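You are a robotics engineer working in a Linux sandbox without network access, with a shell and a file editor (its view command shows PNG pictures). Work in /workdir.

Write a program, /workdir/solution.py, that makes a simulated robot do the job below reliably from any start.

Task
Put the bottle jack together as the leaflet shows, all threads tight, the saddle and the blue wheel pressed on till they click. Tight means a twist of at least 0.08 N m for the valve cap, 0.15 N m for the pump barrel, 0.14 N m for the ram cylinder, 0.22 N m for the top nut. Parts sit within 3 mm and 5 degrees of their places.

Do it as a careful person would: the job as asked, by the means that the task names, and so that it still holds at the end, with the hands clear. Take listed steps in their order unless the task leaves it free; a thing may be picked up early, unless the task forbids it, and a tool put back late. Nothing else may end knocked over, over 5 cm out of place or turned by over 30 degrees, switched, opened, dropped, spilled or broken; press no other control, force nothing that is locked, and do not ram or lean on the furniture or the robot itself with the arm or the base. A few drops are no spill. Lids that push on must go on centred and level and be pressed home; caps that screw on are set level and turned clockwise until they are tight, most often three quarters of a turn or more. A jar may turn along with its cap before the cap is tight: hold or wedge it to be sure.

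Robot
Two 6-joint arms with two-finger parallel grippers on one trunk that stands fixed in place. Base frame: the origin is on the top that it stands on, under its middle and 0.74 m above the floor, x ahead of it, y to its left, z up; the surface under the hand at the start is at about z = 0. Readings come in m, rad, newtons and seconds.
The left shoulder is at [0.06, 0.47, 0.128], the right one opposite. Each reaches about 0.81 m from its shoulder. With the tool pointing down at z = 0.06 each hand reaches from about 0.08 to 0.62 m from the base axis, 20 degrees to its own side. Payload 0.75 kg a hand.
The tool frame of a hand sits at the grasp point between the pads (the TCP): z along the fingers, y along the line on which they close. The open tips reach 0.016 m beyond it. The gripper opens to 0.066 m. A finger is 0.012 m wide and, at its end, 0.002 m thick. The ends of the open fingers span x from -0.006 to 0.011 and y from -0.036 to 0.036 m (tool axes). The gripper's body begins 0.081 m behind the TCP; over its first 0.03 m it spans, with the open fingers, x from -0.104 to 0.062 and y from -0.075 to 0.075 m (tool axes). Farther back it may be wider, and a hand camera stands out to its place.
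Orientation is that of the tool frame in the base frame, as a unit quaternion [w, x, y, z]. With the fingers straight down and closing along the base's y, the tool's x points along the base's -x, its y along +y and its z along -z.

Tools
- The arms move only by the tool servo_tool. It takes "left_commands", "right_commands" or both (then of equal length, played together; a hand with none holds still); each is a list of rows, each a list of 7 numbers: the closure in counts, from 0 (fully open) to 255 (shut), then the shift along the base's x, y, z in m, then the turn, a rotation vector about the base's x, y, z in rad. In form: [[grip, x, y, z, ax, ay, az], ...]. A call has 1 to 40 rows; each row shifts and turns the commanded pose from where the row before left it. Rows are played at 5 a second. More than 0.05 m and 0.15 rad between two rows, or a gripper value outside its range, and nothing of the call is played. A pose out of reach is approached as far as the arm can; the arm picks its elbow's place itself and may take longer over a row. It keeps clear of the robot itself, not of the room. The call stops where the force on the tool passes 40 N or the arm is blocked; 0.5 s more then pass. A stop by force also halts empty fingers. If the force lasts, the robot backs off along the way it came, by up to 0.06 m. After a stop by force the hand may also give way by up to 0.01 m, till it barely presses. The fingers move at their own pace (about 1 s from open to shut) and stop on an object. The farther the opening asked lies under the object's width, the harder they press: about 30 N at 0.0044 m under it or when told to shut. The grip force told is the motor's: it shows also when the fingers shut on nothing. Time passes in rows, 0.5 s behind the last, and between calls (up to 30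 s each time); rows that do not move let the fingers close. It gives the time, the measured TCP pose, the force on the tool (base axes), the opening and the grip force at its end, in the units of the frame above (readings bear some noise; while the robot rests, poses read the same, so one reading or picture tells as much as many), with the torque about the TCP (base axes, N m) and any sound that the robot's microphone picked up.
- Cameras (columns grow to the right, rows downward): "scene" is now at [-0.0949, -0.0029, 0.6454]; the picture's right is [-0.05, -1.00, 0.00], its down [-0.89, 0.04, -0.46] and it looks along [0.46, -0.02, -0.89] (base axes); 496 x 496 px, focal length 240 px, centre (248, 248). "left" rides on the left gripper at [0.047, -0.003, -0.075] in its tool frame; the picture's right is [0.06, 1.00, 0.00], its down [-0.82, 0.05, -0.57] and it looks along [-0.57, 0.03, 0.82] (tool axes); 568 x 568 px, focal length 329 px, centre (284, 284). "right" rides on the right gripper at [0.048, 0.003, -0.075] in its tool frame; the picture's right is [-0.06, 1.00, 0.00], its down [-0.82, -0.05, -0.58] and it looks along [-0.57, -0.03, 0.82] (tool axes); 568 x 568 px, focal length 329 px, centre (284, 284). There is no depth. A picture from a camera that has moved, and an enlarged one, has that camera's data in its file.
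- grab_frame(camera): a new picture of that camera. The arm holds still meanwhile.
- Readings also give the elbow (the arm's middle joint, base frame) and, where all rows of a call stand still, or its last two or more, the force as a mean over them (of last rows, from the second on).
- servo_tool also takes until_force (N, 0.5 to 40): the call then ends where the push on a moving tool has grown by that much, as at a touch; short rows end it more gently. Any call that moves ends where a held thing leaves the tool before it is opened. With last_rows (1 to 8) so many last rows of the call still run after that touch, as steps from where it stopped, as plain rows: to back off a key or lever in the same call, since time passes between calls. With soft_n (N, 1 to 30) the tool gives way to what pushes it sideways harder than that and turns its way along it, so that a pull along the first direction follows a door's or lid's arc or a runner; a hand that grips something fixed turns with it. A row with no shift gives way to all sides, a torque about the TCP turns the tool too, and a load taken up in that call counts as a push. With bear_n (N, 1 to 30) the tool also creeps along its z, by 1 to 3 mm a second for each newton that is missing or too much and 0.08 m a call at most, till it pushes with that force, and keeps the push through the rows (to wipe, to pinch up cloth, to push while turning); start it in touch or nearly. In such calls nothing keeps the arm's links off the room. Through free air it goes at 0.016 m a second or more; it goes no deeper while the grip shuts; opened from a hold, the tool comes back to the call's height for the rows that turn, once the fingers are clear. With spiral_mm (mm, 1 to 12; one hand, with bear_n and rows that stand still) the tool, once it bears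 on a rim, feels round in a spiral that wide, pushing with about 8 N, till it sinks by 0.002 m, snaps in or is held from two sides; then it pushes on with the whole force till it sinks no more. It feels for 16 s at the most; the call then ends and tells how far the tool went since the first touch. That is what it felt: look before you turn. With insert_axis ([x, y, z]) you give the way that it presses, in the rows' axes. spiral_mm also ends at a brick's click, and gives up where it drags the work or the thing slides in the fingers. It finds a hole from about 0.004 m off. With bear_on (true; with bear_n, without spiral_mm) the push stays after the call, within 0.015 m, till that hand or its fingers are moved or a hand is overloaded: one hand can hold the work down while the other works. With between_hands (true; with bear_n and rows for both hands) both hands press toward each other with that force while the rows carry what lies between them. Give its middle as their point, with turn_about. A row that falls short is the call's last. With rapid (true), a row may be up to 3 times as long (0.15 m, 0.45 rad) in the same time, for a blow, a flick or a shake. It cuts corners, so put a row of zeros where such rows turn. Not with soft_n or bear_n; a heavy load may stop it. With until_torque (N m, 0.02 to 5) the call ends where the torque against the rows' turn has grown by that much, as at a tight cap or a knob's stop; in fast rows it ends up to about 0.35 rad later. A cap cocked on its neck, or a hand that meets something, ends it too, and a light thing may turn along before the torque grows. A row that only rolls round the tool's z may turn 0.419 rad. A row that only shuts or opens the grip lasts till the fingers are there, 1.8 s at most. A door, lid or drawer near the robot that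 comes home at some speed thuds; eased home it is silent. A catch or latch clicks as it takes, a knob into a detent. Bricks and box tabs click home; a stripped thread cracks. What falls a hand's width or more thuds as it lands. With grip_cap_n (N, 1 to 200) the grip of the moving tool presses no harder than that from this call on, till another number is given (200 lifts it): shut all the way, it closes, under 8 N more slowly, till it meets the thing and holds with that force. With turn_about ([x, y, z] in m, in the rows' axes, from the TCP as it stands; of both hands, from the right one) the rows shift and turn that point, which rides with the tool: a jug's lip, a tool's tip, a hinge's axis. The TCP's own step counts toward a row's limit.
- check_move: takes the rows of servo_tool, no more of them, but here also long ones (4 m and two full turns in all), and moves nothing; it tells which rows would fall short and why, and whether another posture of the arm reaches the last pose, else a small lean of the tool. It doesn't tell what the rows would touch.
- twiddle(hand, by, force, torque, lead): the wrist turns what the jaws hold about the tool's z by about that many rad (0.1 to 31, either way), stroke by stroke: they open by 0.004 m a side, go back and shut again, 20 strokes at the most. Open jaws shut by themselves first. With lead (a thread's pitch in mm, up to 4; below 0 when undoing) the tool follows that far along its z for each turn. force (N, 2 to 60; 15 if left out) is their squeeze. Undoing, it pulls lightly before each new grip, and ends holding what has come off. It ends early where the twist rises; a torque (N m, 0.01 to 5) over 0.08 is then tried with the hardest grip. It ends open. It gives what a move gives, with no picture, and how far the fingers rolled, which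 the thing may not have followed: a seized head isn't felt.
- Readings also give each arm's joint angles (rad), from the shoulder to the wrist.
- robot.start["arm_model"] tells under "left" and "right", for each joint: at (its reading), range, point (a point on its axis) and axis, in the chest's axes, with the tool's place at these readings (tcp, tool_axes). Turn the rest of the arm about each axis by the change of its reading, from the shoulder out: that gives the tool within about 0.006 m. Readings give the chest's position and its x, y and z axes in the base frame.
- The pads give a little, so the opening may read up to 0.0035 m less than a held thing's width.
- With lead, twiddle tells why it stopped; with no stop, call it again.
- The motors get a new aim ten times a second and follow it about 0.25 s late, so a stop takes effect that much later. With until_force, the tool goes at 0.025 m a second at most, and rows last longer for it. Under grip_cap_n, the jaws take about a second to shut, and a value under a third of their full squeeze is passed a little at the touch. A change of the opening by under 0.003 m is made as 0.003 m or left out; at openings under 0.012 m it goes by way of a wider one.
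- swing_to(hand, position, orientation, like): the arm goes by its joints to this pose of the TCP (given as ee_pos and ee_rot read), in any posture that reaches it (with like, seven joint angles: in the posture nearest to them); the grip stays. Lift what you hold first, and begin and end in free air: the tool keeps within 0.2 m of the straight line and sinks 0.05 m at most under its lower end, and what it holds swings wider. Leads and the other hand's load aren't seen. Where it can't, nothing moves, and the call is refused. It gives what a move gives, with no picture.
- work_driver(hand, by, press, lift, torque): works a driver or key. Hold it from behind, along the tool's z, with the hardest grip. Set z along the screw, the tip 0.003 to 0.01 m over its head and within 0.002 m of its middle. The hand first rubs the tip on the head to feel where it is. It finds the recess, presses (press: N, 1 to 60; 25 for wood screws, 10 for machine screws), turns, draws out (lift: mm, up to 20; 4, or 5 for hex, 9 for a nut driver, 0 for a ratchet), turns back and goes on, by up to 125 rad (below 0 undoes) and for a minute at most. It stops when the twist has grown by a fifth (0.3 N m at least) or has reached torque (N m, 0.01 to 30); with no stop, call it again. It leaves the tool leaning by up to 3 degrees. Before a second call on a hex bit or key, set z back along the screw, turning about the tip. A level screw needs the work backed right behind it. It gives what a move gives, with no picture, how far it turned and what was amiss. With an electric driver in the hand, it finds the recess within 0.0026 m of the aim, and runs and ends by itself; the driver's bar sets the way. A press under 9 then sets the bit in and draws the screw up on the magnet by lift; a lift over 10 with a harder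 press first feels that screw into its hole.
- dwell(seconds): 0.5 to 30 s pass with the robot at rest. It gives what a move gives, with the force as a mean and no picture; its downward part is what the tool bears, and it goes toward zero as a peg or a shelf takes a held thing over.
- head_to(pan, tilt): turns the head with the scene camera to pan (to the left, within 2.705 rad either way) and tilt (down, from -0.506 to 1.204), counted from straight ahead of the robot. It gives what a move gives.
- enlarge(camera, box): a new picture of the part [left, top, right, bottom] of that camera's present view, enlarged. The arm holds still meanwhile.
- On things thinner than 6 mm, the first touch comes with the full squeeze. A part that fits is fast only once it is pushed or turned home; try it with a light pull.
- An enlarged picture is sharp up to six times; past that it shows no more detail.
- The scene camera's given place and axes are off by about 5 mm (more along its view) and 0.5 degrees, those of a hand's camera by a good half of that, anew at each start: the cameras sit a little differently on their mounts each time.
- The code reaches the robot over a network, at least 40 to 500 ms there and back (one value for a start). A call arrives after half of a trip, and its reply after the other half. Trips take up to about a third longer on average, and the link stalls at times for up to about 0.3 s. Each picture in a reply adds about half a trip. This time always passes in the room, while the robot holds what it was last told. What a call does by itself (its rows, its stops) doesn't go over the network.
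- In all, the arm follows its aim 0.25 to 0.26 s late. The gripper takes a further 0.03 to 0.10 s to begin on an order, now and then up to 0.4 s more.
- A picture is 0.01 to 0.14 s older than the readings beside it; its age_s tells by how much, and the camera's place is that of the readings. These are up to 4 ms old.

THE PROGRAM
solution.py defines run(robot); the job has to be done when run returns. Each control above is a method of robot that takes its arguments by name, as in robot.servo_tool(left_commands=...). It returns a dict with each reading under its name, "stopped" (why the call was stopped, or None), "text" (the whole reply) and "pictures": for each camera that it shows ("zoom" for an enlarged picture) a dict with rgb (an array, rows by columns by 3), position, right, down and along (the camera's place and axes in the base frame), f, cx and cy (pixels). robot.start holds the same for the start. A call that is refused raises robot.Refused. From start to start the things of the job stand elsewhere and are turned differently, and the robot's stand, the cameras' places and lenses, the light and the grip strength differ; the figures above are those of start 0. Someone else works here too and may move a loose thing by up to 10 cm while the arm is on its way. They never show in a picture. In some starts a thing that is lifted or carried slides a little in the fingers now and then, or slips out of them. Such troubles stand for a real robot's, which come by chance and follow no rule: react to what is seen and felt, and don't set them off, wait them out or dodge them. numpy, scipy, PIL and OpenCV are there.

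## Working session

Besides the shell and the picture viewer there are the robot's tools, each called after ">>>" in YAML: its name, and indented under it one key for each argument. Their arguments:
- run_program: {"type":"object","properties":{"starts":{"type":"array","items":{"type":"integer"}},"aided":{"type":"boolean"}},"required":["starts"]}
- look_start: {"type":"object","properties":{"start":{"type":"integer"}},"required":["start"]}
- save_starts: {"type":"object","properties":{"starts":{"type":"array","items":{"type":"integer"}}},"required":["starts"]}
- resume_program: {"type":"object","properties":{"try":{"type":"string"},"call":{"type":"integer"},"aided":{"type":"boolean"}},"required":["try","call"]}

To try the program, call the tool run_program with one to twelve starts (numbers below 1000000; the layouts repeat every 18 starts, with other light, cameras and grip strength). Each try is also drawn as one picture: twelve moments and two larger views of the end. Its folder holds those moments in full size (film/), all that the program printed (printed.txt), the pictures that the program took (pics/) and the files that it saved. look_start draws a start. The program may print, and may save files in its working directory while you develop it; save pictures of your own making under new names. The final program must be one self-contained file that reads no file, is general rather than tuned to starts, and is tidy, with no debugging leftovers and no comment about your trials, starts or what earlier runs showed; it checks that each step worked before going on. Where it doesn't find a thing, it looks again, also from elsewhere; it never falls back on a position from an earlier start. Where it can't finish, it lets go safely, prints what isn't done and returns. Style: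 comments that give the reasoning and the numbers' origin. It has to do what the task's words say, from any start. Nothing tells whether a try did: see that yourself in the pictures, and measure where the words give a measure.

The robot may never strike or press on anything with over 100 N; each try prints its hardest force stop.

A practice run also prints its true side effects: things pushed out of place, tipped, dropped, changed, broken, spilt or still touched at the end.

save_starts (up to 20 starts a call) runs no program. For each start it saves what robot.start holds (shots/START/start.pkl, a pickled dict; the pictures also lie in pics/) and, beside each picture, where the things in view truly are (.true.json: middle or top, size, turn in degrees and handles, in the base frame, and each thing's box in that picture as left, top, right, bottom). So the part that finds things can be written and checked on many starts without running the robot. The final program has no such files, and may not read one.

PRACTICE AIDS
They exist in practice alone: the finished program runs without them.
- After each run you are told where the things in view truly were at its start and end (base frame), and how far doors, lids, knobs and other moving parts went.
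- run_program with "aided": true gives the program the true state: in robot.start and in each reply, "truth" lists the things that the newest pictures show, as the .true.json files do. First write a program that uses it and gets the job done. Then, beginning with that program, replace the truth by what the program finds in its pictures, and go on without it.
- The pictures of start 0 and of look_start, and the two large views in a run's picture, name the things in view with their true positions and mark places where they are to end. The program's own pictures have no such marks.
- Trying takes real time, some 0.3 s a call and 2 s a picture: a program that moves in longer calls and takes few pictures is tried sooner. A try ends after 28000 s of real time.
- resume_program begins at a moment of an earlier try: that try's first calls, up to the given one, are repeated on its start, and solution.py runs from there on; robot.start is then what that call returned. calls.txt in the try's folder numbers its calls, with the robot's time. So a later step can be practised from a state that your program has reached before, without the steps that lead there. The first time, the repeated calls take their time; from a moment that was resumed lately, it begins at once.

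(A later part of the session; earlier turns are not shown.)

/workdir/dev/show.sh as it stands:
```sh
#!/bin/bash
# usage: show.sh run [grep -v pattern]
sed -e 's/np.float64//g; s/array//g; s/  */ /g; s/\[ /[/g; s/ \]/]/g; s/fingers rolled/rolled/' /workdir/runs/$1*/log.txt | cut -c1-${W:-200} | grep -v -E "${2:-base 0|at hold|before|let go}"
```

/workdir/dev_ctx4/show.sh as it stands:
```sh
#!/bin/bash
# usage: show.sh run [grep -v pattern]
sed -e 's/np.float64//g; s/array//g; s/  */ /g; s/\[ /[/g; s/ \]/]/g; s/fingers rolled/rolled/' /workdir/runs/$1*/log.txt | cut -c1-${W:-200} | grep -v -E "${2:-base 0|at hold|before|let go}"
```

```bash
cd /workdir/dev; W=190 ./show.sh 042_start46 'base 0|at hold|before|let go|view|cost|advance|trim|unsuited|drag ' | head -230
```

```text
[11] base found [(0.86), (0.59)]
[11] stock []
[55] saved placed
[55] plan valve 0.135 left tilts [0, 0] to [213.86 76.25 18.] cam [0.26 0.97] hold (22.5, 0.0, 0)
[58] refind valve 0.838 [-0.85 -2.18 0.] 0.000
[65] gripped 10.600 [-1.32 0.22 -0.27 0.93 -4.84 -0.34]
[71] load valve 10.600 ((0.61), ([-0.07, 0.53, -0.08, -0.05, 0.08, 0.01])) ((0.72), ([-0.6 , 0.88, 0.5 , 0.36, 1.73, 0.04]))
[78] load valve 10.600 ((0.77), ([0.07, 0.07, 0.09, 0.01, 0.08, -0.])) ((0.77), ([-0.56, 0.11, 1.14, 0.08, 1.14, 0.]))
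[87] bear left -0.0 side [0.64 -0.86 0.] tilt [0.06 -0.19 -0.28] F [0.16 -0.45 5.84] w 10.6 
[88] bear left -0.0 side [0.64 -0.76 0.] tilt [0.06 -0.19 -0.28] F [0.15 -0.85 5.66] w 10.6 
[95] seated valve 0.694 [-0.27 0.13 -1.17 -0.15 -0.21 0.77]
[95] saved 0
[95] plan valve 0.369 left tilts [15, 15] to [244.91 27.4 18.] cam [-0.25 0.93] hold (22.5, -0.2617993877991494, 0)
[98] refind valve 0.902 [1.93 -3.59 -0.] 0.000
[106] gripped 10.400 [-1.57 -0.32 -0.31 4.05 -8.13 6.64]
[112] load valve 10.400 ((0.82), ([-0.29, 0.74, 0.01, -0.05, -0.05, 0.02])) ((0.81), ([-0.45, 0.86, 0.46, 0.06, -0.26, 0.03]))
[119] load valve 10.400 ((0.83), ([-0.03, 0.12, 0.09, 0.02, -0.02, -0.01])) ((0.82), ([-0.19, 0.17, 0.45, 0.25, 0.14, -0.06]))
[129] bear left -0.5 side [0.39 -0.92 0.] tilt [0.19 -0.37 -0.07] F [0.03 0.06 5.7] w 10.4 
[130] bear left -0.7 side [0.29 -0.72 0.] tilt [0.19 -0.37 -0.07] F [0.18 -1.03 5.74] w 10.4 
[137] seated valve 0.689 [-0.08 0.01 -0.25 -0.07 -0.03 0.]
[137] saved 1
[137] plan cap 0.079 left tilts [0, 0] to [213.71 76.54 23.5] cam [0.26 0.97] hold (15, 0.0, 0)
[140] refind cap 0.921 [4.05 -1.16 0.] -0.001
[146] gripped 28.000 [-0.11 -0.49 -0.89 2.4 -2.01 -0.56]
[152] load cap 28.000 ((0.71), ([-0.84, 0.71, -0.55, -0.02, -0. , 0.])) ((0.7), ([-0.75, 0.78, -0.89, -0. , 0.01, 0.]))
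[159] load cap 28.000 ((0.67), ([-0.01, 0.09, -0.15, 0.02, -0.02, -0.])) ((0.68), ([0.07, 0.1 , -0.36, 0.11, -0.11, -0.]))
[169] bear left 4.1 side [0.72 0.28 0.] tilt [0.17 -0.21 -0.31] F [1.34 -2.72 5.49] w 28.0 
[169] strokes -1.571 2.800
[178] stroke 3.121 twist -0.030 -0.062 off [-0.07 -0.41 0.44] [-0.89 1.9 -0.11] [-1.5 4.9 -0.5] 28.300 None 0
[186] stroke 6.243 twist 0.010 -0.078 off [1.41 1.3 0.53] [2.3 0.82 0.01] [-1. 3.9 -0.2] 28.300 None 0
[194] stroke 9.367 twist -0.019 -0.043 off [-0.04 0.87 0.89] [0.84 0.51 0.46] [-1.7 6. -0.6] 27.700 None 0
[202] stroke 12.482 twist -0.010 -0.082 off [-0.37 0.98 -0.36] [1.25 -0.11 3.12] [-0.3 2.6 -6.6] 27.700 None 0
[210] stroke 15.604 twist -0.001 -0.026 off [1.92 -1.77 0.2] [6.86 4.5 1.93] [0.3 6.7 -12.] 28.000 None 0
[217] stroke 16.983 twist -0.020 -0.003 off [0.23 0.33 -0.17] [1. 3.95 0.03] [-1.3 4.5 -2.9] 28.000 None 0
[227] stroke 20.116 twist -0.000 -0.056 off [-0.37 0.16 -0.54] [3.79 2.77 0.27] [0.3 2.3 -0.6] 27.700 None 0
[237] stroke 23.247 twist -0.001 -0.072 off [-0.26 -2.21 -0.83] [4.23 3.75 2.33] [1.2 3.2 -9.6] 27.400 None 0
[246] stroke 26.374 twist -0.020 -0.019 off [-0.4 1.31 -0.65] [5.83 1.35 -0.] [2. -0.4 -2.8] 27.700 None 0
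[255] stroke 28.879 twist -0.011 0.120 off [-0.24 1.37 0.65] [5.28 2.6 0.7] [-0.1 -0.4 -0.8] 27.700 stopped in row 26 (left hand): the torque grew by the amount asked; the commanded pose is 
[261] stroke 28.894 twist -0.081 0.060 off [-0.21 1.26 0.11] [-0.62 -0.17 -0.] [-0.6 0.7 0.6] 27.700 stopped in row 4 (left hand): the torque grew by the amount asked; the commanded pose is 
[267] seated cap 0.773 [-0.12 0.04 0.04 0.25 -0.23 -1.89]
[267] saved 2
[267] plan cap 0.080 left tilts [0, 0] to [245.34 29.83 23.5] cam [0. 1.] hold (15, 0.0, 0)
[270] refind cap 0.880 [0.97 -5.73 0.] 0.008
[280] gripped 27.700 [-0.75 0.04 -0.62 3.34 -1.23 1.12]
[286] load cap 27.700 ((0.72), ([0.15, 0.73, -0.08, 0.03, 0.03, 0.01])) ((0.73), ([0.22, 0.8 , -0.23, 0.21, 0.06, 0.02]))
[293] load cap 27.700 ((0.7), ([-0. , 0.06, 0.01, 0.06, 0. , 0.])) ((0.71), ([-0. , 0.07, -0. , 0.29, 0.02, 0.]))
[304] bear left 4.4 side [0.49 -0.43 0.] tilt [-0.06 0.03 -0.16] F [0.82 -2.43 5.66] w 27.7 
[304] strokes -1.571 3.000
[312] stroke 3.120 twist -0.010 -0.088 off [0.65 0.23 -0.63] [-5.5 3.2 -1.13] [-3.8 4. -0.7] 28.000 None 0
[320] stroke 6.243 twist 0.020 -0.036 off [0.12 -0.06 1.53] [-2.1 -2.66 6.25] [-3.8 4.6 -12.2] 28.000 None 0
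[325] TROUBLE the left arm was stopped in row 2 (left hand): the force on the tool passed its limit at 43 N (the readings are from after the stop); the commanded pose is now the measured one
[325] saved trouble325
[337] refresh True []
[337] stock []
[343] seated cap 0.633 [0.25 0.11 3.23 0.19 -0.06 -4.81]
[346] seated cap 0.683 [-0.09 0.01 2.91 0.03 0.37 0.51]
[346] saved placed
[346] reach over cap 0.077 left [0. 1.]
[350] strokes -1.571 3.000
[357] stroke 3.119 twist 0.000 -0.039 off [0.19 -0.76 -0.72] [-0.57 -0.4 -0.44] [-0.2 -0.4 5.7] 28.000 None 0
[364] stroke 6.244 twist -0.020 -0.091 off [-0.07 -0.53 -1.5] [-3.2 1.32 -0.22] [-4. 8.3 0.3] 28.300 None 0
[372] stroke 9.364 twist -0.030 -0.050 off [-0.49 0.26 0.48] [-6.32 -0.16 -1.19] [-4.6 5.5 -1.8] 28.000 None 0
[380] stroke 12.495 twist -0.011 -0.051 off [0.4 1.34 4.32] [-9.32 -0.27 1.04] [-4.6 8. -5.7] 28.600 None 0
[387] stroke 15.501 twist -0.010 0.155 off [0.47 1.03 0.63] [-10.25 -2.62 -0.83] [0.5 0.2 -3.1] 28.600 stopped in row 24 (left hand): the torque grew by the amount asked; the commanded pose 
[395] stroke 15.597 twist 0.030 -0.019 off [-2.36 0.49 0.71] [1.43 0.11 -0.05] [-0.1 0.8 -0.3] 26.300 stopped in row 5 (left hand): the torque grew by the amount asked; the commanded pose is
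[401] seated cap 0.275 [0.01 -0.05 -0.22 0.06 -0.08 3.42]
[404] seated cap 0.613 [0.18 -0. -0.09 0.25 0.18 5.82]
[404] saved 3
[404] plan washer 0.681 left tilts [15, 15] to [339.03 118.79 18.] cam [0.93 0.25] hold (1.5, -0.2617993877991494, 0)
[407] refind washer 0.953 [-1.19 -2.78 0.] 0.000
[416] gripped 26.900 [-1.36 0.7 0.74 -1.51 -4.3 2.07]
[422] load washer 26.900 ((0.76), ([-0.85, 0.65, 0.06, 0.01, 0.19, 0.01])) ((0.76), ([-1.11, 0.73, 0.51, 0.1 , 0.38, 0.02]))
[429] load washer 26.900 ((0.77), ([-0.1 , 0.14, 0.16, 0. , 0.05, 0.])) ((0.77), ([-0.26, 0.14, 0.45, 0.01, -0.04, 0.]))
[439] bear left 6.2 side [0.89 -0.42 0.] tilt [-0.24 0.07 0.09] F [2.66 -2.26 5.42] w 26.9 stops so far: 1, the hardest at 43 N
[440] bear left 6.2 side [0.89 -0.42 0.] tilt [-0.24 0.07 0.09] F [2.5 -1.87 6.6] w 26.9 stops so far: 1, the hardest at 43 N
[447] seated washer 0.602 [-0.02 -0.03 1.12 0.02 -0.12 0.13]
[447] saved 4
[447] plan barrel 1.387 left tilts [45, 45] to [100. 275. 0.] cam [0.16 0.69] hold (32, 0.7853981633974483, 0)
[450] other way 0.778
[450] refind barrel 0.962 [3.05 0.94 0.] -0.455
[460] gripped 0.000 [0.08 -0.42 0.18 2.44 0.97 -2.71]
[460] TROUBLE the fingers did not close on the barrel
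[460] saved trouble460
[473] refresh True []
[473] stock []
[476] saved placed
[476] plan barrel 1.457 left tilts [45, 45] to [100. 275. 0.] cam [0.16 0.69] hold (32, 0.7853981633974483, 0)
[479] other way 0.808
[479] refind barrel 0.952 [4.19 -0.86 0.] -0.393
[487] gripped 24.900 [0.17 0.2 -0.12 -0.96 -1.81 8.87]
[493] load barrel 24.900 ((0.65), ([0.02, 0.73, 0.32, 0.03, 0.09, 0.03])) ((0.7), ([-0.75, 0.82, 1.35, 0.16, -0.04, 0.16]))
[497] put left -0.2 side [0.4 -0.53 0.] tilt [-0.49 -0. 0.19] F [-0.28 0.38 1.14] w 24.9 stops so far: 1, the hardest at 43 N
[501] plan barrel 1.256 left tilts [0, 0] to [338.4 120.43 20.3] cam [-1. -0.] hold (32, 0.0, 0)
[504] refind barrel 0.838 [-1.25 0.33 -0.] -0.214
[513] gripped 24.900 [0.25 -0.17 0.35 -0.11 1.88 0.42]
[519] load barrel 24.900 ((0.69), ([0.04, 0.79, 0.46, -0.18, -0.12, -0.])) ((0.69), ([-0.16, 0.83, 0.94, -0.41, -0.44, -0.01]))
[527] load barrel 24.900 ((0.65), ([-0.06, 0.07, 0.2 , -0.07, -0.08, -0.])) ((0.66), ([-0.15, 0.07, 0.42, -0.21, -0.19, -0.]))
[536] bear left 4.5 side [-0.82 -0.19 0.] tilt [0.01 -0.06 0.12] F [-0.13 0.04 6.77] w 24.9 stops so far: 1, the hardest at 43 N
[537] bear left 4.5 side [-0.92 -0.19 0.] tilt [0.01 -0.06 0.12] F [0.02 -0.18 4.89] w 24.9 stops so far: 1, the hardest at 43 N
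[537] strokes -0.280 0.280
[543] stroke 0.572 twist -0.009 -0.032 off [0.4 -0.71 0.28] [0.22 0.49 0.24] [-0.5 0.1 -1.] 24.400 None 0
[551] stroke 1.130 twist 0.030 -0.009 off [-0.61 -0.13 0.56] [-0.04 0.1 0.24] [-2.4 2.4 0.1] 24.400 None 0
[559] stroke 1.688 twist 0.009 0.003 off [0.72 0.64 2.05] [-1.39 2.67 0.39] [-2.2 2.1 -4.6] 24.400 None 0
[566] stroke 2.240 twist 0.011 -0.031 off [0.31 0.08 0.9] [-0.12 0.5 -0.06] [-0.2 -0.1 0.] 24.400 None 0
[573] stroke 2.802 twist 0.030 0.001 off [0.25 0.28 0.68] [-0.34 0.3 -0.15] [-3.6 3.7 -1.1] 24.400 None 0
[577] stroke 3.355 twist 0.010 -0.050 off [-0.99 0.08 0.06] [-0.05 -0.27 -0.18] [-4.5 3.8 0.7] 24.600 None 0
[584] stroke 3.913 twist 0.010 -0.019 off [-0.42 0.23 0.38] [-0.36 0.71 0.02] [-1.5 0.7 -4.] 24.600 None 0
[591] stroke 4.469 twist 0.010 -0.031 off [0.53 0.42 -0.52] [-0.25 0.63 0.02] [-3.8 6.2 0.2] 24.600 None 0
[599] stroke 5.019 twist -0.010 -0.024 off [0.22 0.58 0.44] [-0.23 0.4 -0.07] [2.3 -3.3 0.4] 24.900 None 0
[604] stroke 5.574 twist -0.040 -0.001 off [0.33 0.51 -0.37] [-0.23 0.6 -0.16] [-5.1 6.9 -0.8] 24.900 None 0
[612] stroke 6.134 twist 0.020 -0.059 off [-0.34 0.58 1.68] [-0.28 0.61 0.02] [-3.3 3.8 -2.6] 24.900 None 0
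[620] stroke 6.698 twist 0.019 -0.077 off [0.6 0.92 -0.63] [-0.37 0.6 0.04] [-4.5 5.1 -0.3] 24.900 None 0
[627] stroke 7.254 twist 0.019 -0.033 off [-0.24 0.95 1.02] [-0.04 0.37 0.05] [-1.6 2.3 -0.2] 24.900 None 0
[635] stroke 7.809 twist -0.000 -0.000 off [1.31 0.49 1.57] [-0.53 1.04 -0.09] [-2.7 3. 0.4] 24.900 None 0
[639] stroke 8.360 twist -0.020 0.022 off [0.38 0.15 -0.15] [-0.27 0.56 -0.11] [-5.3 6.4 0.1] 24.900 None 0
[647] stroke 8.927 twist 0.010 -0.049 off [0.54 0.58 0.81] [-0.38 0.47 0.05] [-3.2 2.4 -4.2] 24.900 None 0
[655] stroke 9.476 twist -0.050 0.020 off [0.25 0.58 0.78] [-0.52 0.41 -0.07] [-2.6 2.4 0.4] 24.900 None 0
[663] stroke 10.030 twist -0.030 -0.010 off [0.24 0.58 1.23] [-0.33 0.4 -0.06] [-0.4 -0.9 0.] 24.900 None 0
[667] stroke 10.596 twist 0.029 -0.003 off [-0.47 0.86 -0.77] [0.22 0.07 -0.3] [-3.3 4.6 0.] 24.600 None 0
[675] stroke 11.161 twist 0.000 -0.019 off [0.4 0.73 2.2] [-1.02 1.63 0.02] [-2.6 3.4 -5.6] 24.400 None 0
[680] stroke 11.721 twist -0.018 -0.011 off [0.2 1.64 2.05] [-0.34 0.62 0.03] [-0.5 1.6 -0.1] 24.400 None 0
[685] stroke 12.286 twist -0.010 -0.032 off [0.66 0.14 0.02] [-0.35 0.75 -0.19] [-4.7 5.1 2.5] 24.400 None 0
[693] stroke 12.853 twist -0.001 -0.000 off [0.04 0.09 0.17] [-0.28 0.69 0.05] [-0.3 1.7 -5.2] 24.400 None 0
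[698] stroke 13.405 twist -0.039 -0.020 off [1.17 0.36 1.23] [-0.51 0.95 -0.09] [2.5 -2.7 -0.8] 24.100 None 0
[705] stroke 13.977 twist 0.010 0.005 off [0.21 0.44 -0.3] [-0.41 0.55 0.11] [-3.6 4.4 0.5] 24.400 None 0
[713] stroke 14.530 twist 0.000 -0.030 off [0.51 0.44 1.47] [-0.44 0.71 0.03] [0. 0. 0.6] 24.400 None 0
[720] stroke 15.096 twist 0.020 -0.052 off [0.31 0.22 0.55] [-0.32 0.7 -0.15] [0.7 -0.7 -0.4] 24.400 None 0
[726] stroke 15.652 twist -0.000 -0.028 off [0.35 -0.69 0.38] [-0.34 0.62 -0.08] [-5.5 6.1 0.4] 24.400 None 0
[734] stroke 16.213 twist 0.029 -0.050 off [0.65 0.58 2.88] [-0.55 0.91 0.04] [0. -0.4 -1.6] 24.400 None 0
[741] stroke 16.777 twist 0.050 -0.030 off [0.75 0.22 0.75] [-0.89 1.32 0.23] [-1.4 2.4 -1.5] 24.600 None 0
[749] stroke 17.337 twist 0.010 -0.012 off [-0.23 -0.26 0.38] [-0.04 0.38 -0.15] [-2.2 1.8 0.2] 24.600 None 0
[755] stroke 17.880 twist -0.000 -0.049 off [0.44 0.23 0.85] [-0.45 0.77 -0.02] [-2. 2.5 0.7] 24.600 None 0
[763] stroke 18.439 twist -0.000 -0.023 off [0.07 0.31 1.32] [-0.89 1.33 0.11] [-0.3 2.2 -0.5] 24.600 None 0
[767] stroke 18.992 twist 0.060 -0.016 off [0.65 -0.13 -0.9] [-0.42 0.77 -0.03] [-1.3 3.5 -0.1] 24.900 None 0
[775] stroke 19.557 twist 0.020 -0.018 off [0.36 0.72 1.4] [-0.87 1.75 0.01] [-1.9 1.2 -4.2] 24.900 None 0
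[779] stroke 20.088 twist 0.009 -0.288 off [0.36 1.29 -0.45] [-1.42 0.5 0.49] [-5.4 5.5 -0.4] 24.100 None 0
[787] stroke 20.129 twist 0.000 0.130 off [0.61 0.8 0.92] [-0.14 -0.07 0.03] [2.1 -2.6 3.] 24.400 stopped in row 4 (left hand): the torque grew by the amount asked; the commanded pose is now
[791] stroke 20.167 twist -0.000 0.160 off [0.74 0.8 0.9] [0.04 0.15 -0.] [0.8 -1.5 1.7] 24.100 stopped in row 4 (left hand): the torque grew by the amount asked; the commanded pose is now t
[797] seated barrel 0.674 [-0.1 0.2 -0.72 0.13 0.17 -4.17]
[797] saved 5
[797] plan seal 0.489 left tilts [0, 0] to [257.86 78.73 18.] cam [-1. -0.] hold (4, 0.0, 24.6)
[800] refind seal 0.973 [-0.04 -3.88 0.] -1.884
[800] plan seal 0.466 left tilts [0, 0] to [257.86 78.73 18.] cam [-1. -0.] hold (4, 0.0, -24.6)
[803] refind seal 0.966 [-0.63 -0.09 0.] 0.002
[818] gripped 4.800 [-2.06 3.43 -1.73 2.3 -2.83 -4.14]
[824] load seal 4.800 ((0.81), ([-0.3 , 0.5 , -0.37, -0.08, -0. , 0.03])) ((0.81), ([-0.31, 0.53, -0.34, -0.21, -0.24, 0.05]))
[832] load seal 4.800 ((0.81), ([-0.04, 0.06, 0.02, -0.01, -0.03, 0.])) ((0.81), ([-0.06, 0.07, 0.1 , -0.11, -0.23, 0.01]))
[846] seated seal 0.604 [0.46 0.06 6.28 -0.13 0.1 0.94]
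[846] reach over seal 0.148 left [-1. -0.]
[864] pressed [1.63 -3.13 9.94] [-0.45 0.54 8.43]
[865] pressed [1.82 -3.62 5.38] [-1.83 3.15 14.61]
[871] seated seal 0.190 [0.01 -0.01 0.28 0.04 -0.01 -0.44]
[874] seated seal 0.204 [-0.09 -0.02 -0.78 -0.01 -0.02 0.]
[877] seated seal 0.320 [0.03 0.09 -2.54 -0.13 -0.01 -2.32]
[877] saved 6
[877] plan cylinder 1.561 right tilts [45, 45] to [100. 175. 0.] cam [0.17 0.69] hold (62, 0.7853981633974483, 0)
[881] refind cylinder 0.931 [-3.26 -0.11 0.] -0.484
[891] gripped 30.800 [-0.22 0.31 -0.52 -2.08 -0.92 1.47]
[894] travel right True 1 57
[895] TROUBLE the cylinder slipped out of the fingers
[895] saved trouble895
[908] refresh True []
[908] stock []
[911] saved placed
[911] plan cylinder 1.986 left tilts [30, 60] to [175. 250. 0.] cam [-0.44 0.24] hold (62, 1.0471975511965976, 0)
[914] refind cylinder 0.829 [-0.49 0.4 0.] -0.596
[921] gripped 31.400 [0.1 0.28 -0.31 1.11 -1.73 1.2]
[924] travel left True 1 59
[925] TROUBLE the cylinder slipped out of the fingers
[925] saved trouble925
[934] refresh True []
[934] stock ['cylinder']
[940] seated cylinder 0.218 [0.07 -0.03 -0.09 0.05 0.1 1.25]
[943] seated cylinder 0.343 [0.01 0.03 -0.49 -0.15 0.1 -0.01]
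[943] saved placed
[943] reach over cylinder 0.007 left [0.26 0.97]
[947] strokes -1.571 2.640
[953] TROUBLE the fingers did not close on the cylinder
[953] saved trouble953
```

View /workdir/runs/042_start53/film.png

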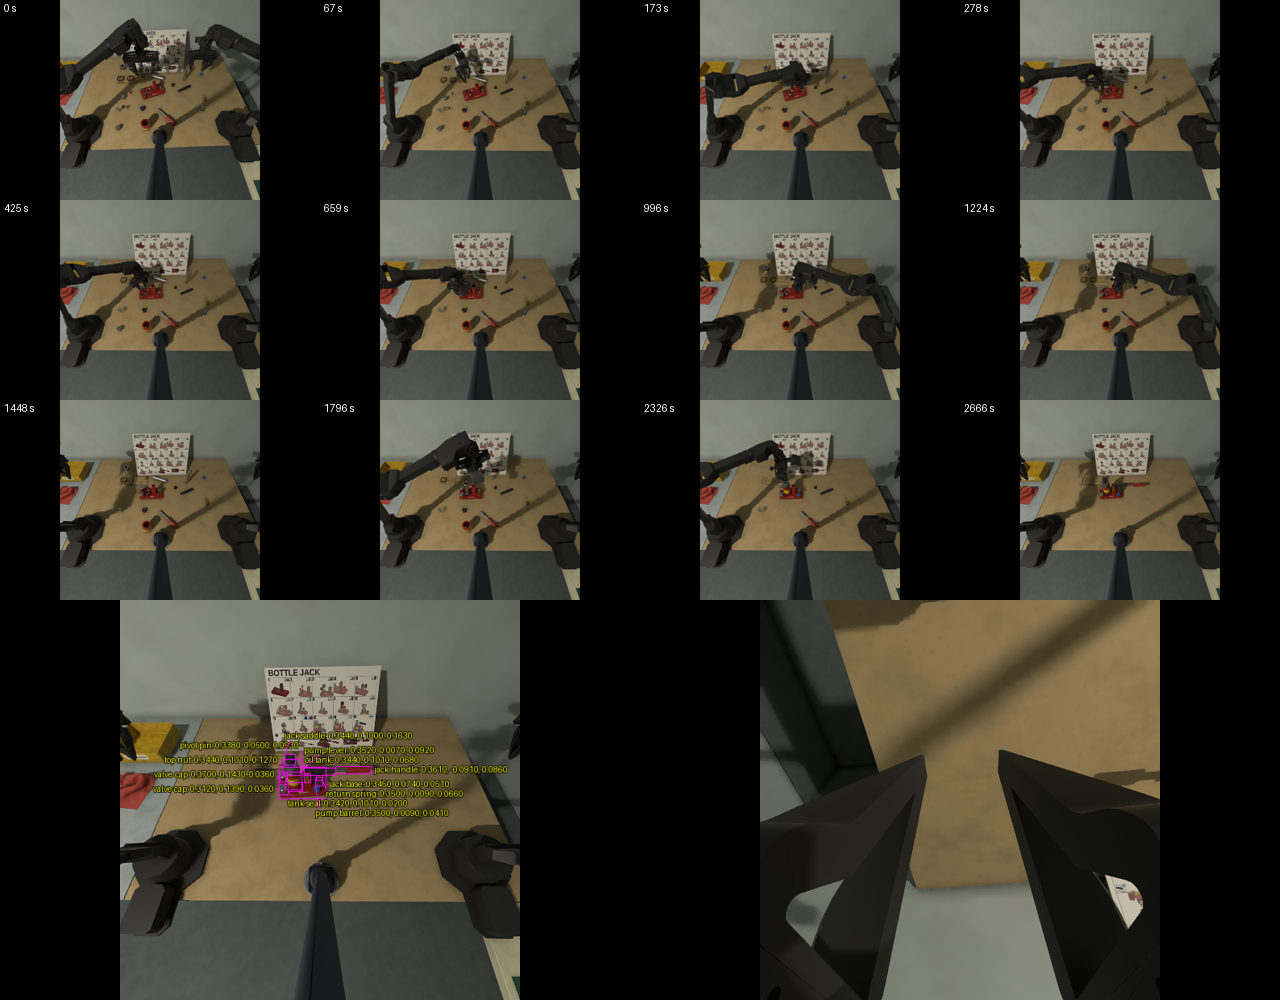

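```bash
cd /workdir/dev; W=150 ./show.sh 042_start53 'base 0|at hold|before|let go|view|cost|advance|trim|unsuited|drag |saved|refind|other way|gripped|load |stroke [0-9]|plan |travel' | head -130
```

```text
[11] base found [(0.95)]
[11] stock []
[55] slide left 0.269 [-0. 0.02] -15.000 []
[75] dragged 0.620 [1.81 -3.76 0.12 -0.32 0.05 1.3]
[78] dragged 0.622 [-0.23 -1.28 -0.13 -0.32 0.06 -0.45]
[115] bear left -1.8 side [-0.09 -0.3 -0.] tilt [0.05 -0.37 0.1] F [0.12 0.15 4.85] w 10.7 
[116] bear left -1.8 side [-0.14 -0.22 -0.] tilt [-0.01 -0.22 0.1] F [-1.24 1.4 5.32] w 10.7 
[123] seated valve 0.631 [-0.13 0.01 -0.14 0.08 -0.24 0.68]
[154] bear left -1.1 side [0.61 -0.89 0.] tilt [0.32 -0.18 0.13] F [0.02 -0.1 4.07] w 10.7 
[155] bear left -1.0 side [0.4 -0.63 0.] tilt [0.2 -0.18 0.13] F [-0.67 0.85 5.53] w 10.7 
[162] seated valve 0.655 [-0.15 -0.13 -0.93 0.15 -0.23 0.71]
[168] TROUBLE the cap is not where it was
[177] refresh True []
[177] stock []
[210] bear left 2.0 side [-0.44 -0.38 0.] tilt [-0.05 0.07 0.24] F [-1.84 1.75 4.31] w 27.4 
[211] bear left 2.0 side [-0.44 -0.48 0.] tilt [-0.05 0.07 0.24] F [-0.94 1.31 5.74] w 27.4 
[211] strokes -1.571 2.960
[288] seated cap 0.542 [0.02 -0.06 -0.38 0.26 0.07 2.82]
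[320] bear left 5.0 side [-0.65 -0.4 0.] tilt [-0.02 0.15 -0.01] F [-2.26 3.35 5.98] w 27.4 
[320] strokes -1.571 3.120
[384] seated cap 0.616 [0. 0.06 -0.59 -0.22 0.17 -1.78]
[418] bear left 3.5 side [1.05 1.62 0.] tilt [0.16 -0.06 -0.2] F [0.45 -0.93 6.59] w 26.3 
[419] bear left 3.5 side [1.05 1.62 0.] tilt [0.16 -0.06 -0.2] F [0.99 -1.47 5.86] w 26.3 
[426] seated washer 0.647 [-0.26 0.22 2.16 -0.11 -0.08 -1.79]
[446] put left -2.0 side [0.28 0.71 0.] tilt [-0.06 -0.18 0.08] F [-1.11 -1.96 0.72] w 24.4 
[463] TROUBLE the barrel slipped out of the fingers
[476] refresh True []
[476] stock []
[502] put left 0.9 side [1.04 1.43 0.] tilt [-0.33 -0.44 -0.13] F [0.41 0.99 1.04] w 24.8 
[528] put left 0.2 side [0.01 0.85 0.] tilt [-0.11 -0.47 0.18] F [1.68 2.62 -1.09] w 24.1 
[554] bear left 4.6 side [0.36 -0.17 0.] tilt [-0.38 0.55 0.02] F [4.29 7.3 3.99] w 24.1 
[555] bear left 4.6 side [0.36 -0.17 0.] tilt [-0.38 0.55 0.02] F [3.68 5.73 4.58] w 24.1 
[555] strokes -0.280 0.280
[857] seated barrel 0.692 [-0.14 0.13 -0.99 -0. 0.27 2.11]
[896] seated seal 0.172 [-0.06 -0.09 -0.84 0.04 -0.02 -0.48]
[896] reach over seal 0.118 left [-1. 0.]
[917] pressed [0.9 -2.34 12.6] [-1.05 1.18 9.]
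[918] pressed [0.91 -2.24 12.31] [-1.96 2.47 15.59]
[918] TROUBLE the seal does not go down
[931] refresh True []
[931] stock []
[937] seated seal 0.338 [0.13 0.1 1.76 -0.04 0.06 1.19]
[937] reach over seal 0.118 left [-1. -0.]
[955] pressed [1.37 -1.74 11.3] [-1.05 1.17 9.37]
[956] pressed [1.38 -1.75 11.01] [-2.44 3.04 15.19]
[956] TROUBLE the seal does not go down
[969] refresh True []
[969] stock []
[975] seated seal 0.564 [0.26 0.31 5.34 -0.06 0.09 5.]
[978] seated seal 0.358 [0.1 -0.07 1.59 0.02 0.14 -0.99]
[978] reach over seal 0.118 left [-1. -0.]
[996] pressed [2.15 -3.55 5.81] [-0.73 1.05 8.81]
[1002] seated seal 0.527 [0.08 -0.38 0.59 0.29 0.14 2.73]
[1025] put left -0.8 side [3.08 3.03 0.] tilt [-0.8 0.94 -0.17] F [0.46 1.09 -1.73] w 30.7 
[1055] bear left 5.8 side [-0.97 0.53 0.] tilt [0.09 -0.16 0.04] F [1.42 -1.74 3.65] w 30.7 
[1056] bear left 5.8 side [-0.97 0.63 0.] tilt [0.09 -0.16 0.04] F [0.86 -0.93 3.27] w 30.7 
[1056] strokes -1.571 3.120
[1125] seated cylinder 0.687 [0.09 0.03 -0.79 0.24 0.13 -0.31]
[1151] put left 0.3 side [0.64 0.43 0.] tilt [-0.1 -0.07 0.16] F [1.48 2.55 -1.05] w 21.5 
[1191] bear left 79.0 side [-0.4 1.07 0.] tilt [0.47 -0.3 0.15] F [5.59 -8.88 -0.36] w 21.5 
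[1199] bear left -0.2 side [0.39 1.64 -0.] tilt [0.02 0.14 0.09] F [0.57 -0.66 2.8] w 21.5 
[1200] bear left -0.2 side [0.39 1.64 -0.] tilt [0.02 0.14 0.09] F [0.17 0.03 3.23] w 21.5 
[1207] seated ram 0.632 [-0.02 -0.01 0.05 0.19 -0.16 0.15]
[1246] bear left 7.7 side [-0.5 0.86 0.] tilt [0.09 -0.3 0.26] F [0.32 -0.41 1.] w 50.3 
[1247] bear left 7.3 side [-0.5 0.96 0.] tilt [0.09 -0.31 0.26] F [0.5 -0.54 2.68] w 50.3 
[1248] spiral left 1.7 side [-0.14 0.32 0.] tilt [0.13 -0.72 0.39] F [0.15 -0.46 6.41] w 50.0 the left tool went since the first touch: [-0.0001, 0.00
[1249] bear left 1.6 side [-0.08 -0.01 0.] tilt [0.25 -0.78 0.53] F [-1.29 1.48 3.95] w 50.0 
[1256] seated tank 0.555 [-0.06 -0.36 -0.27 -1.3 0.82 -14.85]
[1291] seated seal 0.711 [0.27 0.34 4.08 0.04 0.38 3.91]
[1291] reach over seal 0.029 left [-0.71 -0.71]
[1312] pressed [-0.7 0.74 6.17] [-0.23 0.46 8.94]
[1318] seated seal 0.649 [0.2 0.32 4.09 -0.16 0.22 2.12]
[1321] seated seal 0.666 [0.69 0.15 2.74 -0.1 0.48 4.37]
[1324] seated seal 0.525 [0.48 -0.04 0.54 -0.17 -0.16 1.46]
[1344] put left 0.3 side [2.38 -0.47 0.] tilt [0.08 -0.28 -0.22] F [-1.87 1.02 1.05] w 47.0 
[1376] bear left 7.7 side [-0.23 0.21 0.] tilt [0. -0. -0.11] F [-0.65 1.02 3.07] w 47.0 
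[1377] bear left 7.8 side [-0.23 0.21 0.] tilt [0. -0. -0.11] F [-2.8 3.33 2.91] w 47.0 
[1377] strokes -1.400 3.120
[1468] seated nut 0.807 [0.63 0.21 -0.34 -0.36 0.02 -16.31]
[1498] bear left 2.6 side [0.86 0.29 0.] tilt [-0.03 -0.15 -0.2] F [-2.31 -4.15 5.81] w 24.1 
[1499] bear left 2.6 side [0.8 0.35 0.] tilt [0.1 -0.24 -0.22] F [-1.36 -2.3 7.98] w 24.1 
[1500] press 12 left 0.0 side [0. 0.] rot 0 F [-2.82 -4.09 12.64] w 24.1 
[1501] press 19 left 0.0 side [0. 0.] rot 0 F [-4.93 -8.91 17.79] w 24.1 heard: snap
[1508] seated wheel 0.761 [-0.06 -0.01 0.98 0.06 -0.02 0.03]
[1540] bear left 1.9 side [-1.24 0.14 0.] tilt [-0.13 -0.31 -0.35] F [2.29 -2.22 5.39] w 31.1 
[1541] bear left 1.9 side [-1.34 0.14 0.] tilt [-0.13 -0.31 -0.35] F [1.13 -0.92 5.53] w 31.1 
[1542] press 12 left 0.0 side [0. 0.] rot 0 F [1.87 -1.66 12.46] w 31.1 
[1543] press 19 left 0.0 side [0. 0.] rot 0 F [0.08 0.32 16.37] w 30.3 heard: snap
[1550] seated saddle 0.625 [0.09 -0.1 1.23 -0.05 0.1 5.97]
[1583] bear left 0.7 side [0.21 0.05 0.] tilt [0.31 -0.38 0.04] F [-0.09 -0.19 6.13] w 21.5 
[1584] bear left 0.7 side [0.21 0.05 0.] tilt [0.31 -0.38 0.04] F [-0.5 -1.46 5.72] w 21.5 
[1591] seated spring 0.702 [-0.05 0.16 1.17 0.44 -0.15 7.96]
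[1624] bear left 1.6 side [1.31 2.73 0.] tilt [0.32 -0.08 -0.27] F [1.74 -1.44 2.53] w 23.3 
[1625] bear left 0.8 side [1.55 2.56 0.] tilt [0.24 0. -0.29] F [1.22 -0.7 5.92] w 23.3 
[1626] bear left 0.7 side [1.55 2.56 0.] tilt [0.24 0. -0.29] F [0.59 0.55 5.67] w 23.3 
[1633] seated plunger 0.724 [-0.09 0. 0.68 0.01 -0.25 -2.62]
[1664] bear left 0.8 side [1.2 1.91 0.] tilt [-0.5 0.7 -0.45] F [-0.23 -0.54 3.59] w 15.5 
[1665] bear left 0.8 side [1.2 1.91 0.] tilt [-0.5 0.7 -0.45] F [-1.27 -1.53 4.29] w 15.5 
[1670] home left -0.7 side [1.42 0.05 0.59] tilt [-0.02 -0.57 0.17] F [-5.43 -10.66 -0.8] w 15.5 
[1671] home left -0.9 side [1.44 0.05 0.01] tilt [0.22 -0.82 0.2] F [-5.97 -12.08 0.76] w 15.5 
[1677] seated lever 0.815 [0.17 -0.25 0.47 -0.14 1.07 1.6]
[1719] bear left 34.1 side [-0.02 0.71 -0.76] tilt [-0.07 -0.48 -0.16] F [-5.75 -10.63 -3.23] w 18.5 
[1720] spiral left -4.9 side [-0.04 1.34 -0.15] tilt [0.51 -0.7 -2.02] F [-7.65 -6.28 -1.36] w 18.5 the right tool went since the first touch: [0.0389
[1721] bear left -4.8 side [-0.05 1.49 -0.35] tilt [0.6 -1.17 -1.87] F [-4.59 -9.05 -0.81] w 18.5 
[1727] TROUBLE the base is not where it was
[1739] refresh True []
[1739] stock []
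[1745] seated pin 0.811 [0.04 -0.08 1.87 0.39 0.04 0.1]
[1748] seated pin 0.809 [0.03 -0.09 1.95 0.43 0.02 0.27]
[1780] bear left 4.0 side [0.15 0.01 0.27] tilt [-0.19 0.15 -0.09] F [-4.2 -5.43 -2.41] w 20.4 
[1781] bear left 1.9 side [2.83 0.18 -0.86] tilt [-0.3 0.71 -0.1] F [-4.32 -8.05 -1.21] w 20.4 
[1782] bear left 2.0 side [3.96 0.25 -1.28] tilt [-0.13 0.72 -0.1] F [-4. -9.82 -0.77] w 20.4 
[1788] seated handle 0.198 [0.02 0.1 1.47 -0.15 0.12 -0.04]
[1791] seated handle 0.584 [-0.08 0.12 -0.09 0.92 0.76 -1.2]
```

```bash
cd /workdir/dev; W=170 ./show.sh 042_start49 'base 0|at hold|before|let go|view|cost|advance|trim|unsuited|drag |saved|other way|stroke [0-9]' | tail -48; echo; W=190 ./show.sh 042_start38 'view|cost|unsuited|drag |saved|other way|stroke [0-9]' | tail -42
```

```text
[547] put left 0.7 side [1.28 -1.82 0.] tilt [0.13 -0.32 0.1] F [-0.4 0.55 -0.37] w 50.7 
[551] plan barrel 0.297 right tilts [15, 15] to [200. -104.5 12.6] cam [0.59 -0.77] hold (32, 1.8325957145940461, 0)
[555] refind barrel 0.924 [0.39 0.84 0.] 0.016
[568] gripped 24.100 [-0.27 0.53 -1.34 -0.6 1.62 1.56]
[574] load barrel 24.100 ((0.61), ([-0. , -0.21, 0.89, 0. , 0.12, 0.01])) ((0.71), ([-0.67, -0.28, 2.06, -0.04, 1.06, 0.21]))
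[578] put left -0.2 side [0.44 1.93 0.] tilt [0.35 -0.34 0.16] F [-0.59 -2.17 0.53] w 24.1 
[582] plan barrel 1.444 right tilts [45, 45] to [150. 0. 0.] cam [-0.7 -0.09] hold (32, 0.7853981633974483, 0)
[585] refind barrel 0.905 [0.27 -1.15 -0.] 0.240
[596] gripped 24.400 [-0.01 -0.39 -0.2 3.65 2.31 8.67]
[602] load barrel 24.400 ((0.65), ([0.32, -0.29, 0.53, -0.04, -0. , -0.04])) ((0.69), ([-0.51, -0.33, 1.73, -0.16, -0.36, -0.17]))
[605] put left -1.5 side [-0.58 0.52 0.] tilt [-0.16 0.54 0.17] F [0.17 -0.51 2.45] w 24.4 
[610] plan barrel 1.190 left tilts [0, 0] to [348.72 79.94 20.3] cam [-1. -0.] hold (32, 0.0, 0)
[614] refind barrel 0.864 [0.21 0.86 -0.] 5.372
[623] gripped 24.400 [-0.11 0.57 0.81 -1.54 -0.47 1.28]
[629] load barrel 24.400 ((0.58), ([0.12, 0.57, 0.46, -0.09, -0.23, 0.])) ((0.69), ([-0.04, 0.61, 1.52, -0.32, -0.73, 0.]))
[634] load barrel 24.400 ((0.66), ([-0.08, 0.04, 0.07, -0.03, -0.02, -0.])) ((0.67), ([-0.21, 0.05, 0.22, -0.07, 0.15, -0.]))
[642] bear left 4.2 side [0.2 1.22 0.] tilt [-0.09 -0.02 -0.19] F [0.86 -1.08 5.6] w 24.4 
[643] bear left 4.2 side [0.2 1.22 0.] tilt [-0.09 -0.02 -0.19] F [0.36 -0.31 4.89] w 24.4 
[643] strokes -0.280 0.280
[891] seated barrel 0.684 [-0.17 0.12 -1.32 0.15 0.48 1.27]
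[891] plan seal 0.450 left tilts [0, 0] to [274.13 137.59 18.] cam [-1. 0.] hold (4, 0.0, 24.6)
[894] refind seal 0.964 [-0.24 -0.5 -0.] -0.725
[904] gripped 3.300 [0.53 -0.23 0.73 0.49 1.62 -0.19]
[910] load seal 3.300 ((0.27), ([0.41, 0.08, 0.21, -0.02, -0.01, 0.03])) ((0.82), ([2.91, 0.92, -0.09, -0.04, -1.6 , 0.12]))
[919] load seal 3.300 ((0.78), ([0.08, 0.07, -0.06, 0.02, -0.03, 0.01])) ((0.77), ([0.09, 0.08, -0.04, 0.11, -0.17, 0.01]))
[932] seated seal 0.621 [0.83 -0.53 9.95 0.28 0.23 3.99]
[932] reach over seal 0.110 left [-1. 0.]
[949] pressed [2.04 -3.36 10.59] [-0.34 1.02 9.18]
[950] pressed [1.93 -3.37 9.89] [-1.71 3.06 15.19]
[950] TROUBLE the seal does not go down
[963] refresh True []
[963] stock []
[969] seated seal 0.404 [0.42 -0.01 2.81 -0.08 0.16 -0.74]
[972] seated seal 0.455 [0.18 -0.15 2.65 -0. 0.07 -1.38]
[972] reach over seal 0.110 left [-1. -0.]
[991] pressed [0.8 -1.41 9.28] [-1.52 2.54 9.94]
[992] pressed [0.76 -1.62 4.09] [-2.47 3.76 14.12]
[998] seated seal 0.484 [0.26 -0.26 2.65 -0.01 -0.03 -4.11]
[1001] seated seal 0.662 [0.86 -0.44 -0.21 0.09 0.17 -1.73]
[1001] plan cylinder 2.248 right tilts [45, 45] to [150. 0. 0.] cam [-0.66 -0.27] hold (62, 0.7853981633974483, 0)
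[1005] refind cylinder 0.885 [-1.06 0.45 0.] -0.691
[1015] gripped 30.700 [-1.1 0.34 -0.01 0.17 -2.06 -1.83]
[1020] TROUBLE the right arm was stopped in row 2 (right hand): the force on the tool passed its limit at 40 N (the readings are from after the stop); the commanded pose 
[1024] travel right True 1 114
[1025] TROUBLE the right arm was stopped in row 4 (right hand): the force on the tool passed its limit at 40 N (the readings are from after the stop); the commanded pose 
[1029] travel right True 1 96
[1030] TROUBLE the right arm was stopped in row 5 (right hand): the force on the tool passed its limit at 40 N (the readings are from after the stop); the commanded pose 
[1034] travel right True 1 47

[525] base 0.665 [-0.58 -0.03 -0.05 -0.05 0.02 -0.04]
[526] advance left 22.5 side [-2.88 0.73 0.] tilt [0.24 0.41 -0.11] F [1.5 -3.5 1.4] w 25.8 
[527] advance left 21.8 side [-3.56 1.13 0.] tilt [0.16 -0.05 -0.14] F [-3.3 6.7 0.2] w 25.8 
[528] advance left 20.7 side [0.8 -0.6 0.] tilt [-0.38 0.41 0.14] F [-0.6 2.7 1.2] w 25.8 
[529] advance left 17.5 side [-0.18 0.05 0.] tilt [-0.24 -0.1 0.14] F [-1.2 4.1 0.9] w 25.8 
[530] advance left 14.6 side [0.12 0.4 0.] tilt [-0.02 -0.14 0.17] F [-1.1 2.8 1.1] w 25.8 
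[531] advance left 11.2 side [0.57 0.64 0.] tilt [0.21 0.06 -0.38] F [0.3 -1.9 2.6] w 25.8 
[532] advance left 10.9 side [-0.09 -0.45 0.] tilt [-0.22 -0.1 0.02] F [-1. -1.5 1.7] w 25.8 
[533] advance left 10.7 side [0.01 -0.02 0.] tilt [-0.11 -0.12 0.03] F [-0.6 2.8 0.9] w 25.8 
[534] bear left 7.8 side [0.57 -0.65 0.] tilt [-0.16 0.24 0.03] F [-0.9 1.15 6.33] w 25.8 
[535] bear left 7.8 side [0.47 -0.65 0.] tilt [-0.16 0.24 0.03] F [-0.64 0.66 5.98] w 25.8 
[536] spiral left 5.1 side [2.28 -1.06 0.] tilt [0.23 -0.43 0.54] F [-1.77 2.09 9.65] w 17.9 the left tool went since the first touch: [0.0017, -0.0004, -0.0024]
[537] bear left 5.1 side [2.18 -0.93 0.] tilt [0.34 -0.45 0.55] F [-2.26 5.15 5.97] w 17.9 
[539] let go [294.4 9.16 34.74] [-0.73 2.12 1.92]
[544] base 0.631 [1.58 2.12 0.28 -0.07 0.06 -0.98]
[544] seated washer 0.079 [-0.01 -0.02 -0.14 -0. -0. 0.72]
[547] base 0.615 [0.99 -0.39 0.3 -0.06 -0.03 0.01]
[547] seated washer 0.211 [-0.1 0.06 1.32 -0.01 -0.04 4.47]
[550] base 0.607 [-0.89 0.83 0.09 -0.26 0.15 -0.03]
[550] seated washer 0.172 [-0.05 0.01 -0.01 0.05 0. -4.51]
[550] TROUBLE the washer is not on its seat
[550] let go [307.85 35.41 88.54] [4.3 -6.64 -0.09]
[562] refresh True []
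[562] stock ['washer']
[565] measure base 0.701 [-0.14 -0.53 -0.48 0.17 0.09 -0.03]
[568] base 0.603 [0.69 -0.64 0.53 -0.15 -0.03 0.1]
[568] seated washer 0.176 [-0.11 0.01 1.48 0.01 -0.03 7.61]
[571] base 0.550 [-0.39 1.16 0.03 -0.28 0.08 -0.16]
[571] seated washer 0.151 [-0.01 0.01 -0.38 0.04 -0.02 0.37]
[574] stock ['washer']
[578] stock ['washer']
[582] stock ['washer']
[585] stock ['washer']
[589] stock ['washer']
[592] stock ['washer']
[596] stock ['washer']
[599] stock ['washer']
[602] stock ['washer']
[606] stock ['washer']
[609] stock ['washer']
[612] stock ['washer']
[612] TROUBLE the washer is not to be seen
```

```bash
cd /workdir/dev; W=170 ./show.sh 042_start38 'view|cost|unsuited|drag |saved|other way|stroke [0-9]|advance|trim' | awk -F'[][]' '$2>440 && $2<526'; cat v.py; cat lib.py | head -70
```

```text
[460] let go [164.77 19.88 48.33] [-0.16 1.22 -0.15]
[465] base 0.586 [-1.11 -0.91 -0.01 -0.1 -0.02 -0.36]
[465] seated cap 0.701 [-0.03 -0.09 -0.72 -0.06 -0.22 3.32]
[465] plan washer 0.732 left tilts [0, 0] to [296.25 4.57 18.] cam [1. -0.] hold (1.5, 0.0, 0)
[468] refind washer 0.973 [-3.81 -0.2 0.] 0.000
[468] plan washer 0.737 left tilts [0, 0] to [296.25 4.57 18.] cam [1. -0.] hold (1.5, 0.0, 0)
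[471] refind washer 0.975 [-0.27 -0.24 0.] -0.000
[476] at hold [0.15 0.31 -0.4 -3.25 1.62 -2.57]
[477] gripped 26.600 [-0.48 -0.48 -0.32 0.93 0.03 -2.61]
[483] load washer 26.600 ((0.76), ([0.44, 0.35, 0.22, -0.01, 0.02, 0.])) ((0.75), ([0.45, 0.37, 0.2 , -0.03, 0.34, 0.01]))
[483] base 0.651 [0.77 -0.16 0.13 -0.09 0.02 -0.09]
[488] load washer 26.600 ((0.71), ([0.07, 0.09, -0.12, -0. , 0. , 0.])) ((0.7), ([0.23, 0.09, -0.49, -0.01, 0.54, 0.]))
[488] base 0.653 [-0.18 0.29 0.07 -0.06 0.06 0.04]
[499] bear left 11.2 side [0.28 -0.85 0.] tilt [-0.47 0.23 0.43] F [0.24 -1.48 5.34] w 26.3 
[500] bear left 10.9 side [0.18 -0.83 0.] tilt [-0.36 0.21 0.43] F [0.05 -1.05 6.29] w 26.3 
[501] spiral left 8.2 side [0.25 -1.21 0.] tilt [-1.06 0.82 0.88] F [-0.7 -0.81 9.61] w 25.8 the left tool went since the first touch: [0.0001, 0.0, -0.0027]
[502] bear left 8.2 side [0.25 -1.2 0.] tilt [-1.06 0.82 0.77] F [-0.05 -2.87 6.88] w 25.8 
[502] TROUBLE the washer does not go in
[515] refresh True []
[515] stock []
[518] measure base 0.676 [-1.46 1.23 -0.04 -0.12 0.2 0.85]
[522] load washer 25.800 ((0.54), ([-1.08, 0.17, -0.36, -0. , -0.02, 0.])) ((0.8), ([-1.42, 0.29, 0.12, 0.05, -15.37, 0.02]))
[522] base 0.612 [0.82 0.21 -0.04 -0.06 0.13 0.]
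[525] load washer 25.800 ((0.73), ([-0.12, 0.02, 0.15, 0.01, 0.03, 0.])) ((0.72), ([-0.16, 0.03, 0.2 , 0.11, 0.7 , 0.03]))
[525] base 0.665 [-0.58 -0.03 -0.05 -0.05 0.02 -0.04]
"""usage: v.py run call[,call...] [size]  -> /tmp/a.png with overlays"""
from lib import *
def fitted(n): return SHAPE['base']+[s for e in STEPS[:len(STEPS)-n] for s in e.solids]
def draw(e,over=True):
    pic=e['pic']; w=e['text'].split()[0]; B=[]
    if w=='refind': B=[(SHAPE[e['kind']],inv(pic.T)@e['T'])]
    if w=='load': B=[(SHAPE[e['kind']],inv(e['mount'])@e['seen'])]
    if w=='base': B=[(fitted(e['n']),e['Tc'])]
    if w=='seated': B=[(SHAPE[e['kind']],e['Tc']),(fitted(e['n']),e['base'])]
    if w=='stock': B=[(SHAPE[k],inv(pic.T)@T) for k,T,_ in e['things']]
    oth=[(finger_solids(round(e['width']/MM)),inv(e['mount']))] if 'mount' in e else []
    return overlay(pic,B if over else [],others=oth)
if __name__=='__main__':
    E=entries(sys.argv[1]); size=int(sys.argv[3]) if len(sys.argv)>3 else 400; ims=[]; lab=[]
    for c in sys.argv[2].split(','):
        raw=c.endswith('r'); c=c.rstrip('r'); w=c.lstrip('0123456789'); n=int(c[:len(c)-len(w)])
        e=[e for e in E if e['call']==n and 'pic' in e and e['text'].startswith(w)][-1]
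        ims.append(cv2.resize(draw(e,not raw),(size,size),interpolation=cv2.INTER_AREA)); lab.append('%d %s'%(n,e['text'][:26]))
    sheet(ims,min(len(ims),max(1,1300//size)),labels=lab)
import glob,os,pickle,sys,time
from PIL import Image, ImageDraw
_d=os.path.dirname(os.path.abspath(__file__))
def source(): return ''.join(open(f).read() for f in sorted(glob.glob(_d+'/m[0-9]*.py')))
for _f in sorted(glob.glob(_d+'/m[0-9]*.py')): exec(compile(open(_f).read(),_f,'exec'))
np.set_printoptions(precision=2,suppress=True,linewidth=170)
def overlay(pic,bodies,scale=1,cols=((0,255,0),(0,255,255),(255,0,255),(255,255,0)),gain=1.4,others=()):
    im=np.clip(pic.rgb*gain,0,255).astype(np.uint8)
    im=cv2.resize(im,None,fx=scale,fy=scale,interpolation=cv2.INTER_CUBIC)
    for i,(s,T) in enumerate(bodies):
        o=Outline(pic,s,T,[b for j,b in enumerate(bodies) if j!=i]+list(others))
        for p in pic.pixels(carry(T,o.points)):
            q=np.rint((p+.5)*scale-.5).astype(int); im[max(q[1],0):q[1]+1+(scale>=2),max(q[0],0):q[0]+1+(scale>=2)]=cols[i%len(cols)]
    return im
def sheet(ims,n,fn='/tmp/a.png',labels=None):
    h=max(i.shape[0] for i in ims); w=max(i.shape[1] for i in ims)
    W=Image.new('RGB',(w*n,h*((len(ims)+n-1)//n)))
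    for k,i in enumerate(ims):
        im=Image.fromarray(np.ascontiguousarray(i))
        if labels: ImageDraw.Draw(im).text((3,3),str(labels[k]),fill=(255,255,255))
        W.paste(im,(w*(k%n),h*(k//n)))
    W.save(fn)
exec(open(_d+'/devhead.py').read())
def log(*a,**k):
    if os.environ.get("V"): print(*a)
def unpack(d):
    T=d['T']; p=Picture(dict(rgb=d['rgb'],f=d['f'],cx=d['centre'][0]+.5,cy=d['centre'][1]+.5,right=T[:3,0],down=T[:3,1],along=T[:3,2],position=T[:3,3])); p.read=d['read']; return p
def entries(run):
    f=open(glob.glob(f'{_d}/../runs/{run}*/log.pkl')[0],'rb'); out=[]
    while True:
        try: e=pickle.load(f)
        except EOFError: return out
        out.append({k:(unpack(v) if isinstance(v,dict) and 'rgb' in v else v) for k,v in e.items()})
def calls(run,a=0,b=10**9):
    f=open(glob.glob(f'{_d}/../runs/{run}*/calls.pkl')[0],'rb'); out=[]
    while True:
        try: c=pickle.load(f)
        except EOFError: return out
        if c[0]>b: return out
        if c[0]>=a: out.append(c)
def rot_of(r,side):
    w,*x=r[side+'_ee_rot']; return Rotation.from_quat([*x,w]).as_matrix()
```

```bash
cd /workdir/dev; export OMP_NUM_THREADS=1; python3 v.py 042_start38 483l,488l,488b,522l,525l,544sr,547sr,550sr,568sr 430
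```

```text
(no output)
```

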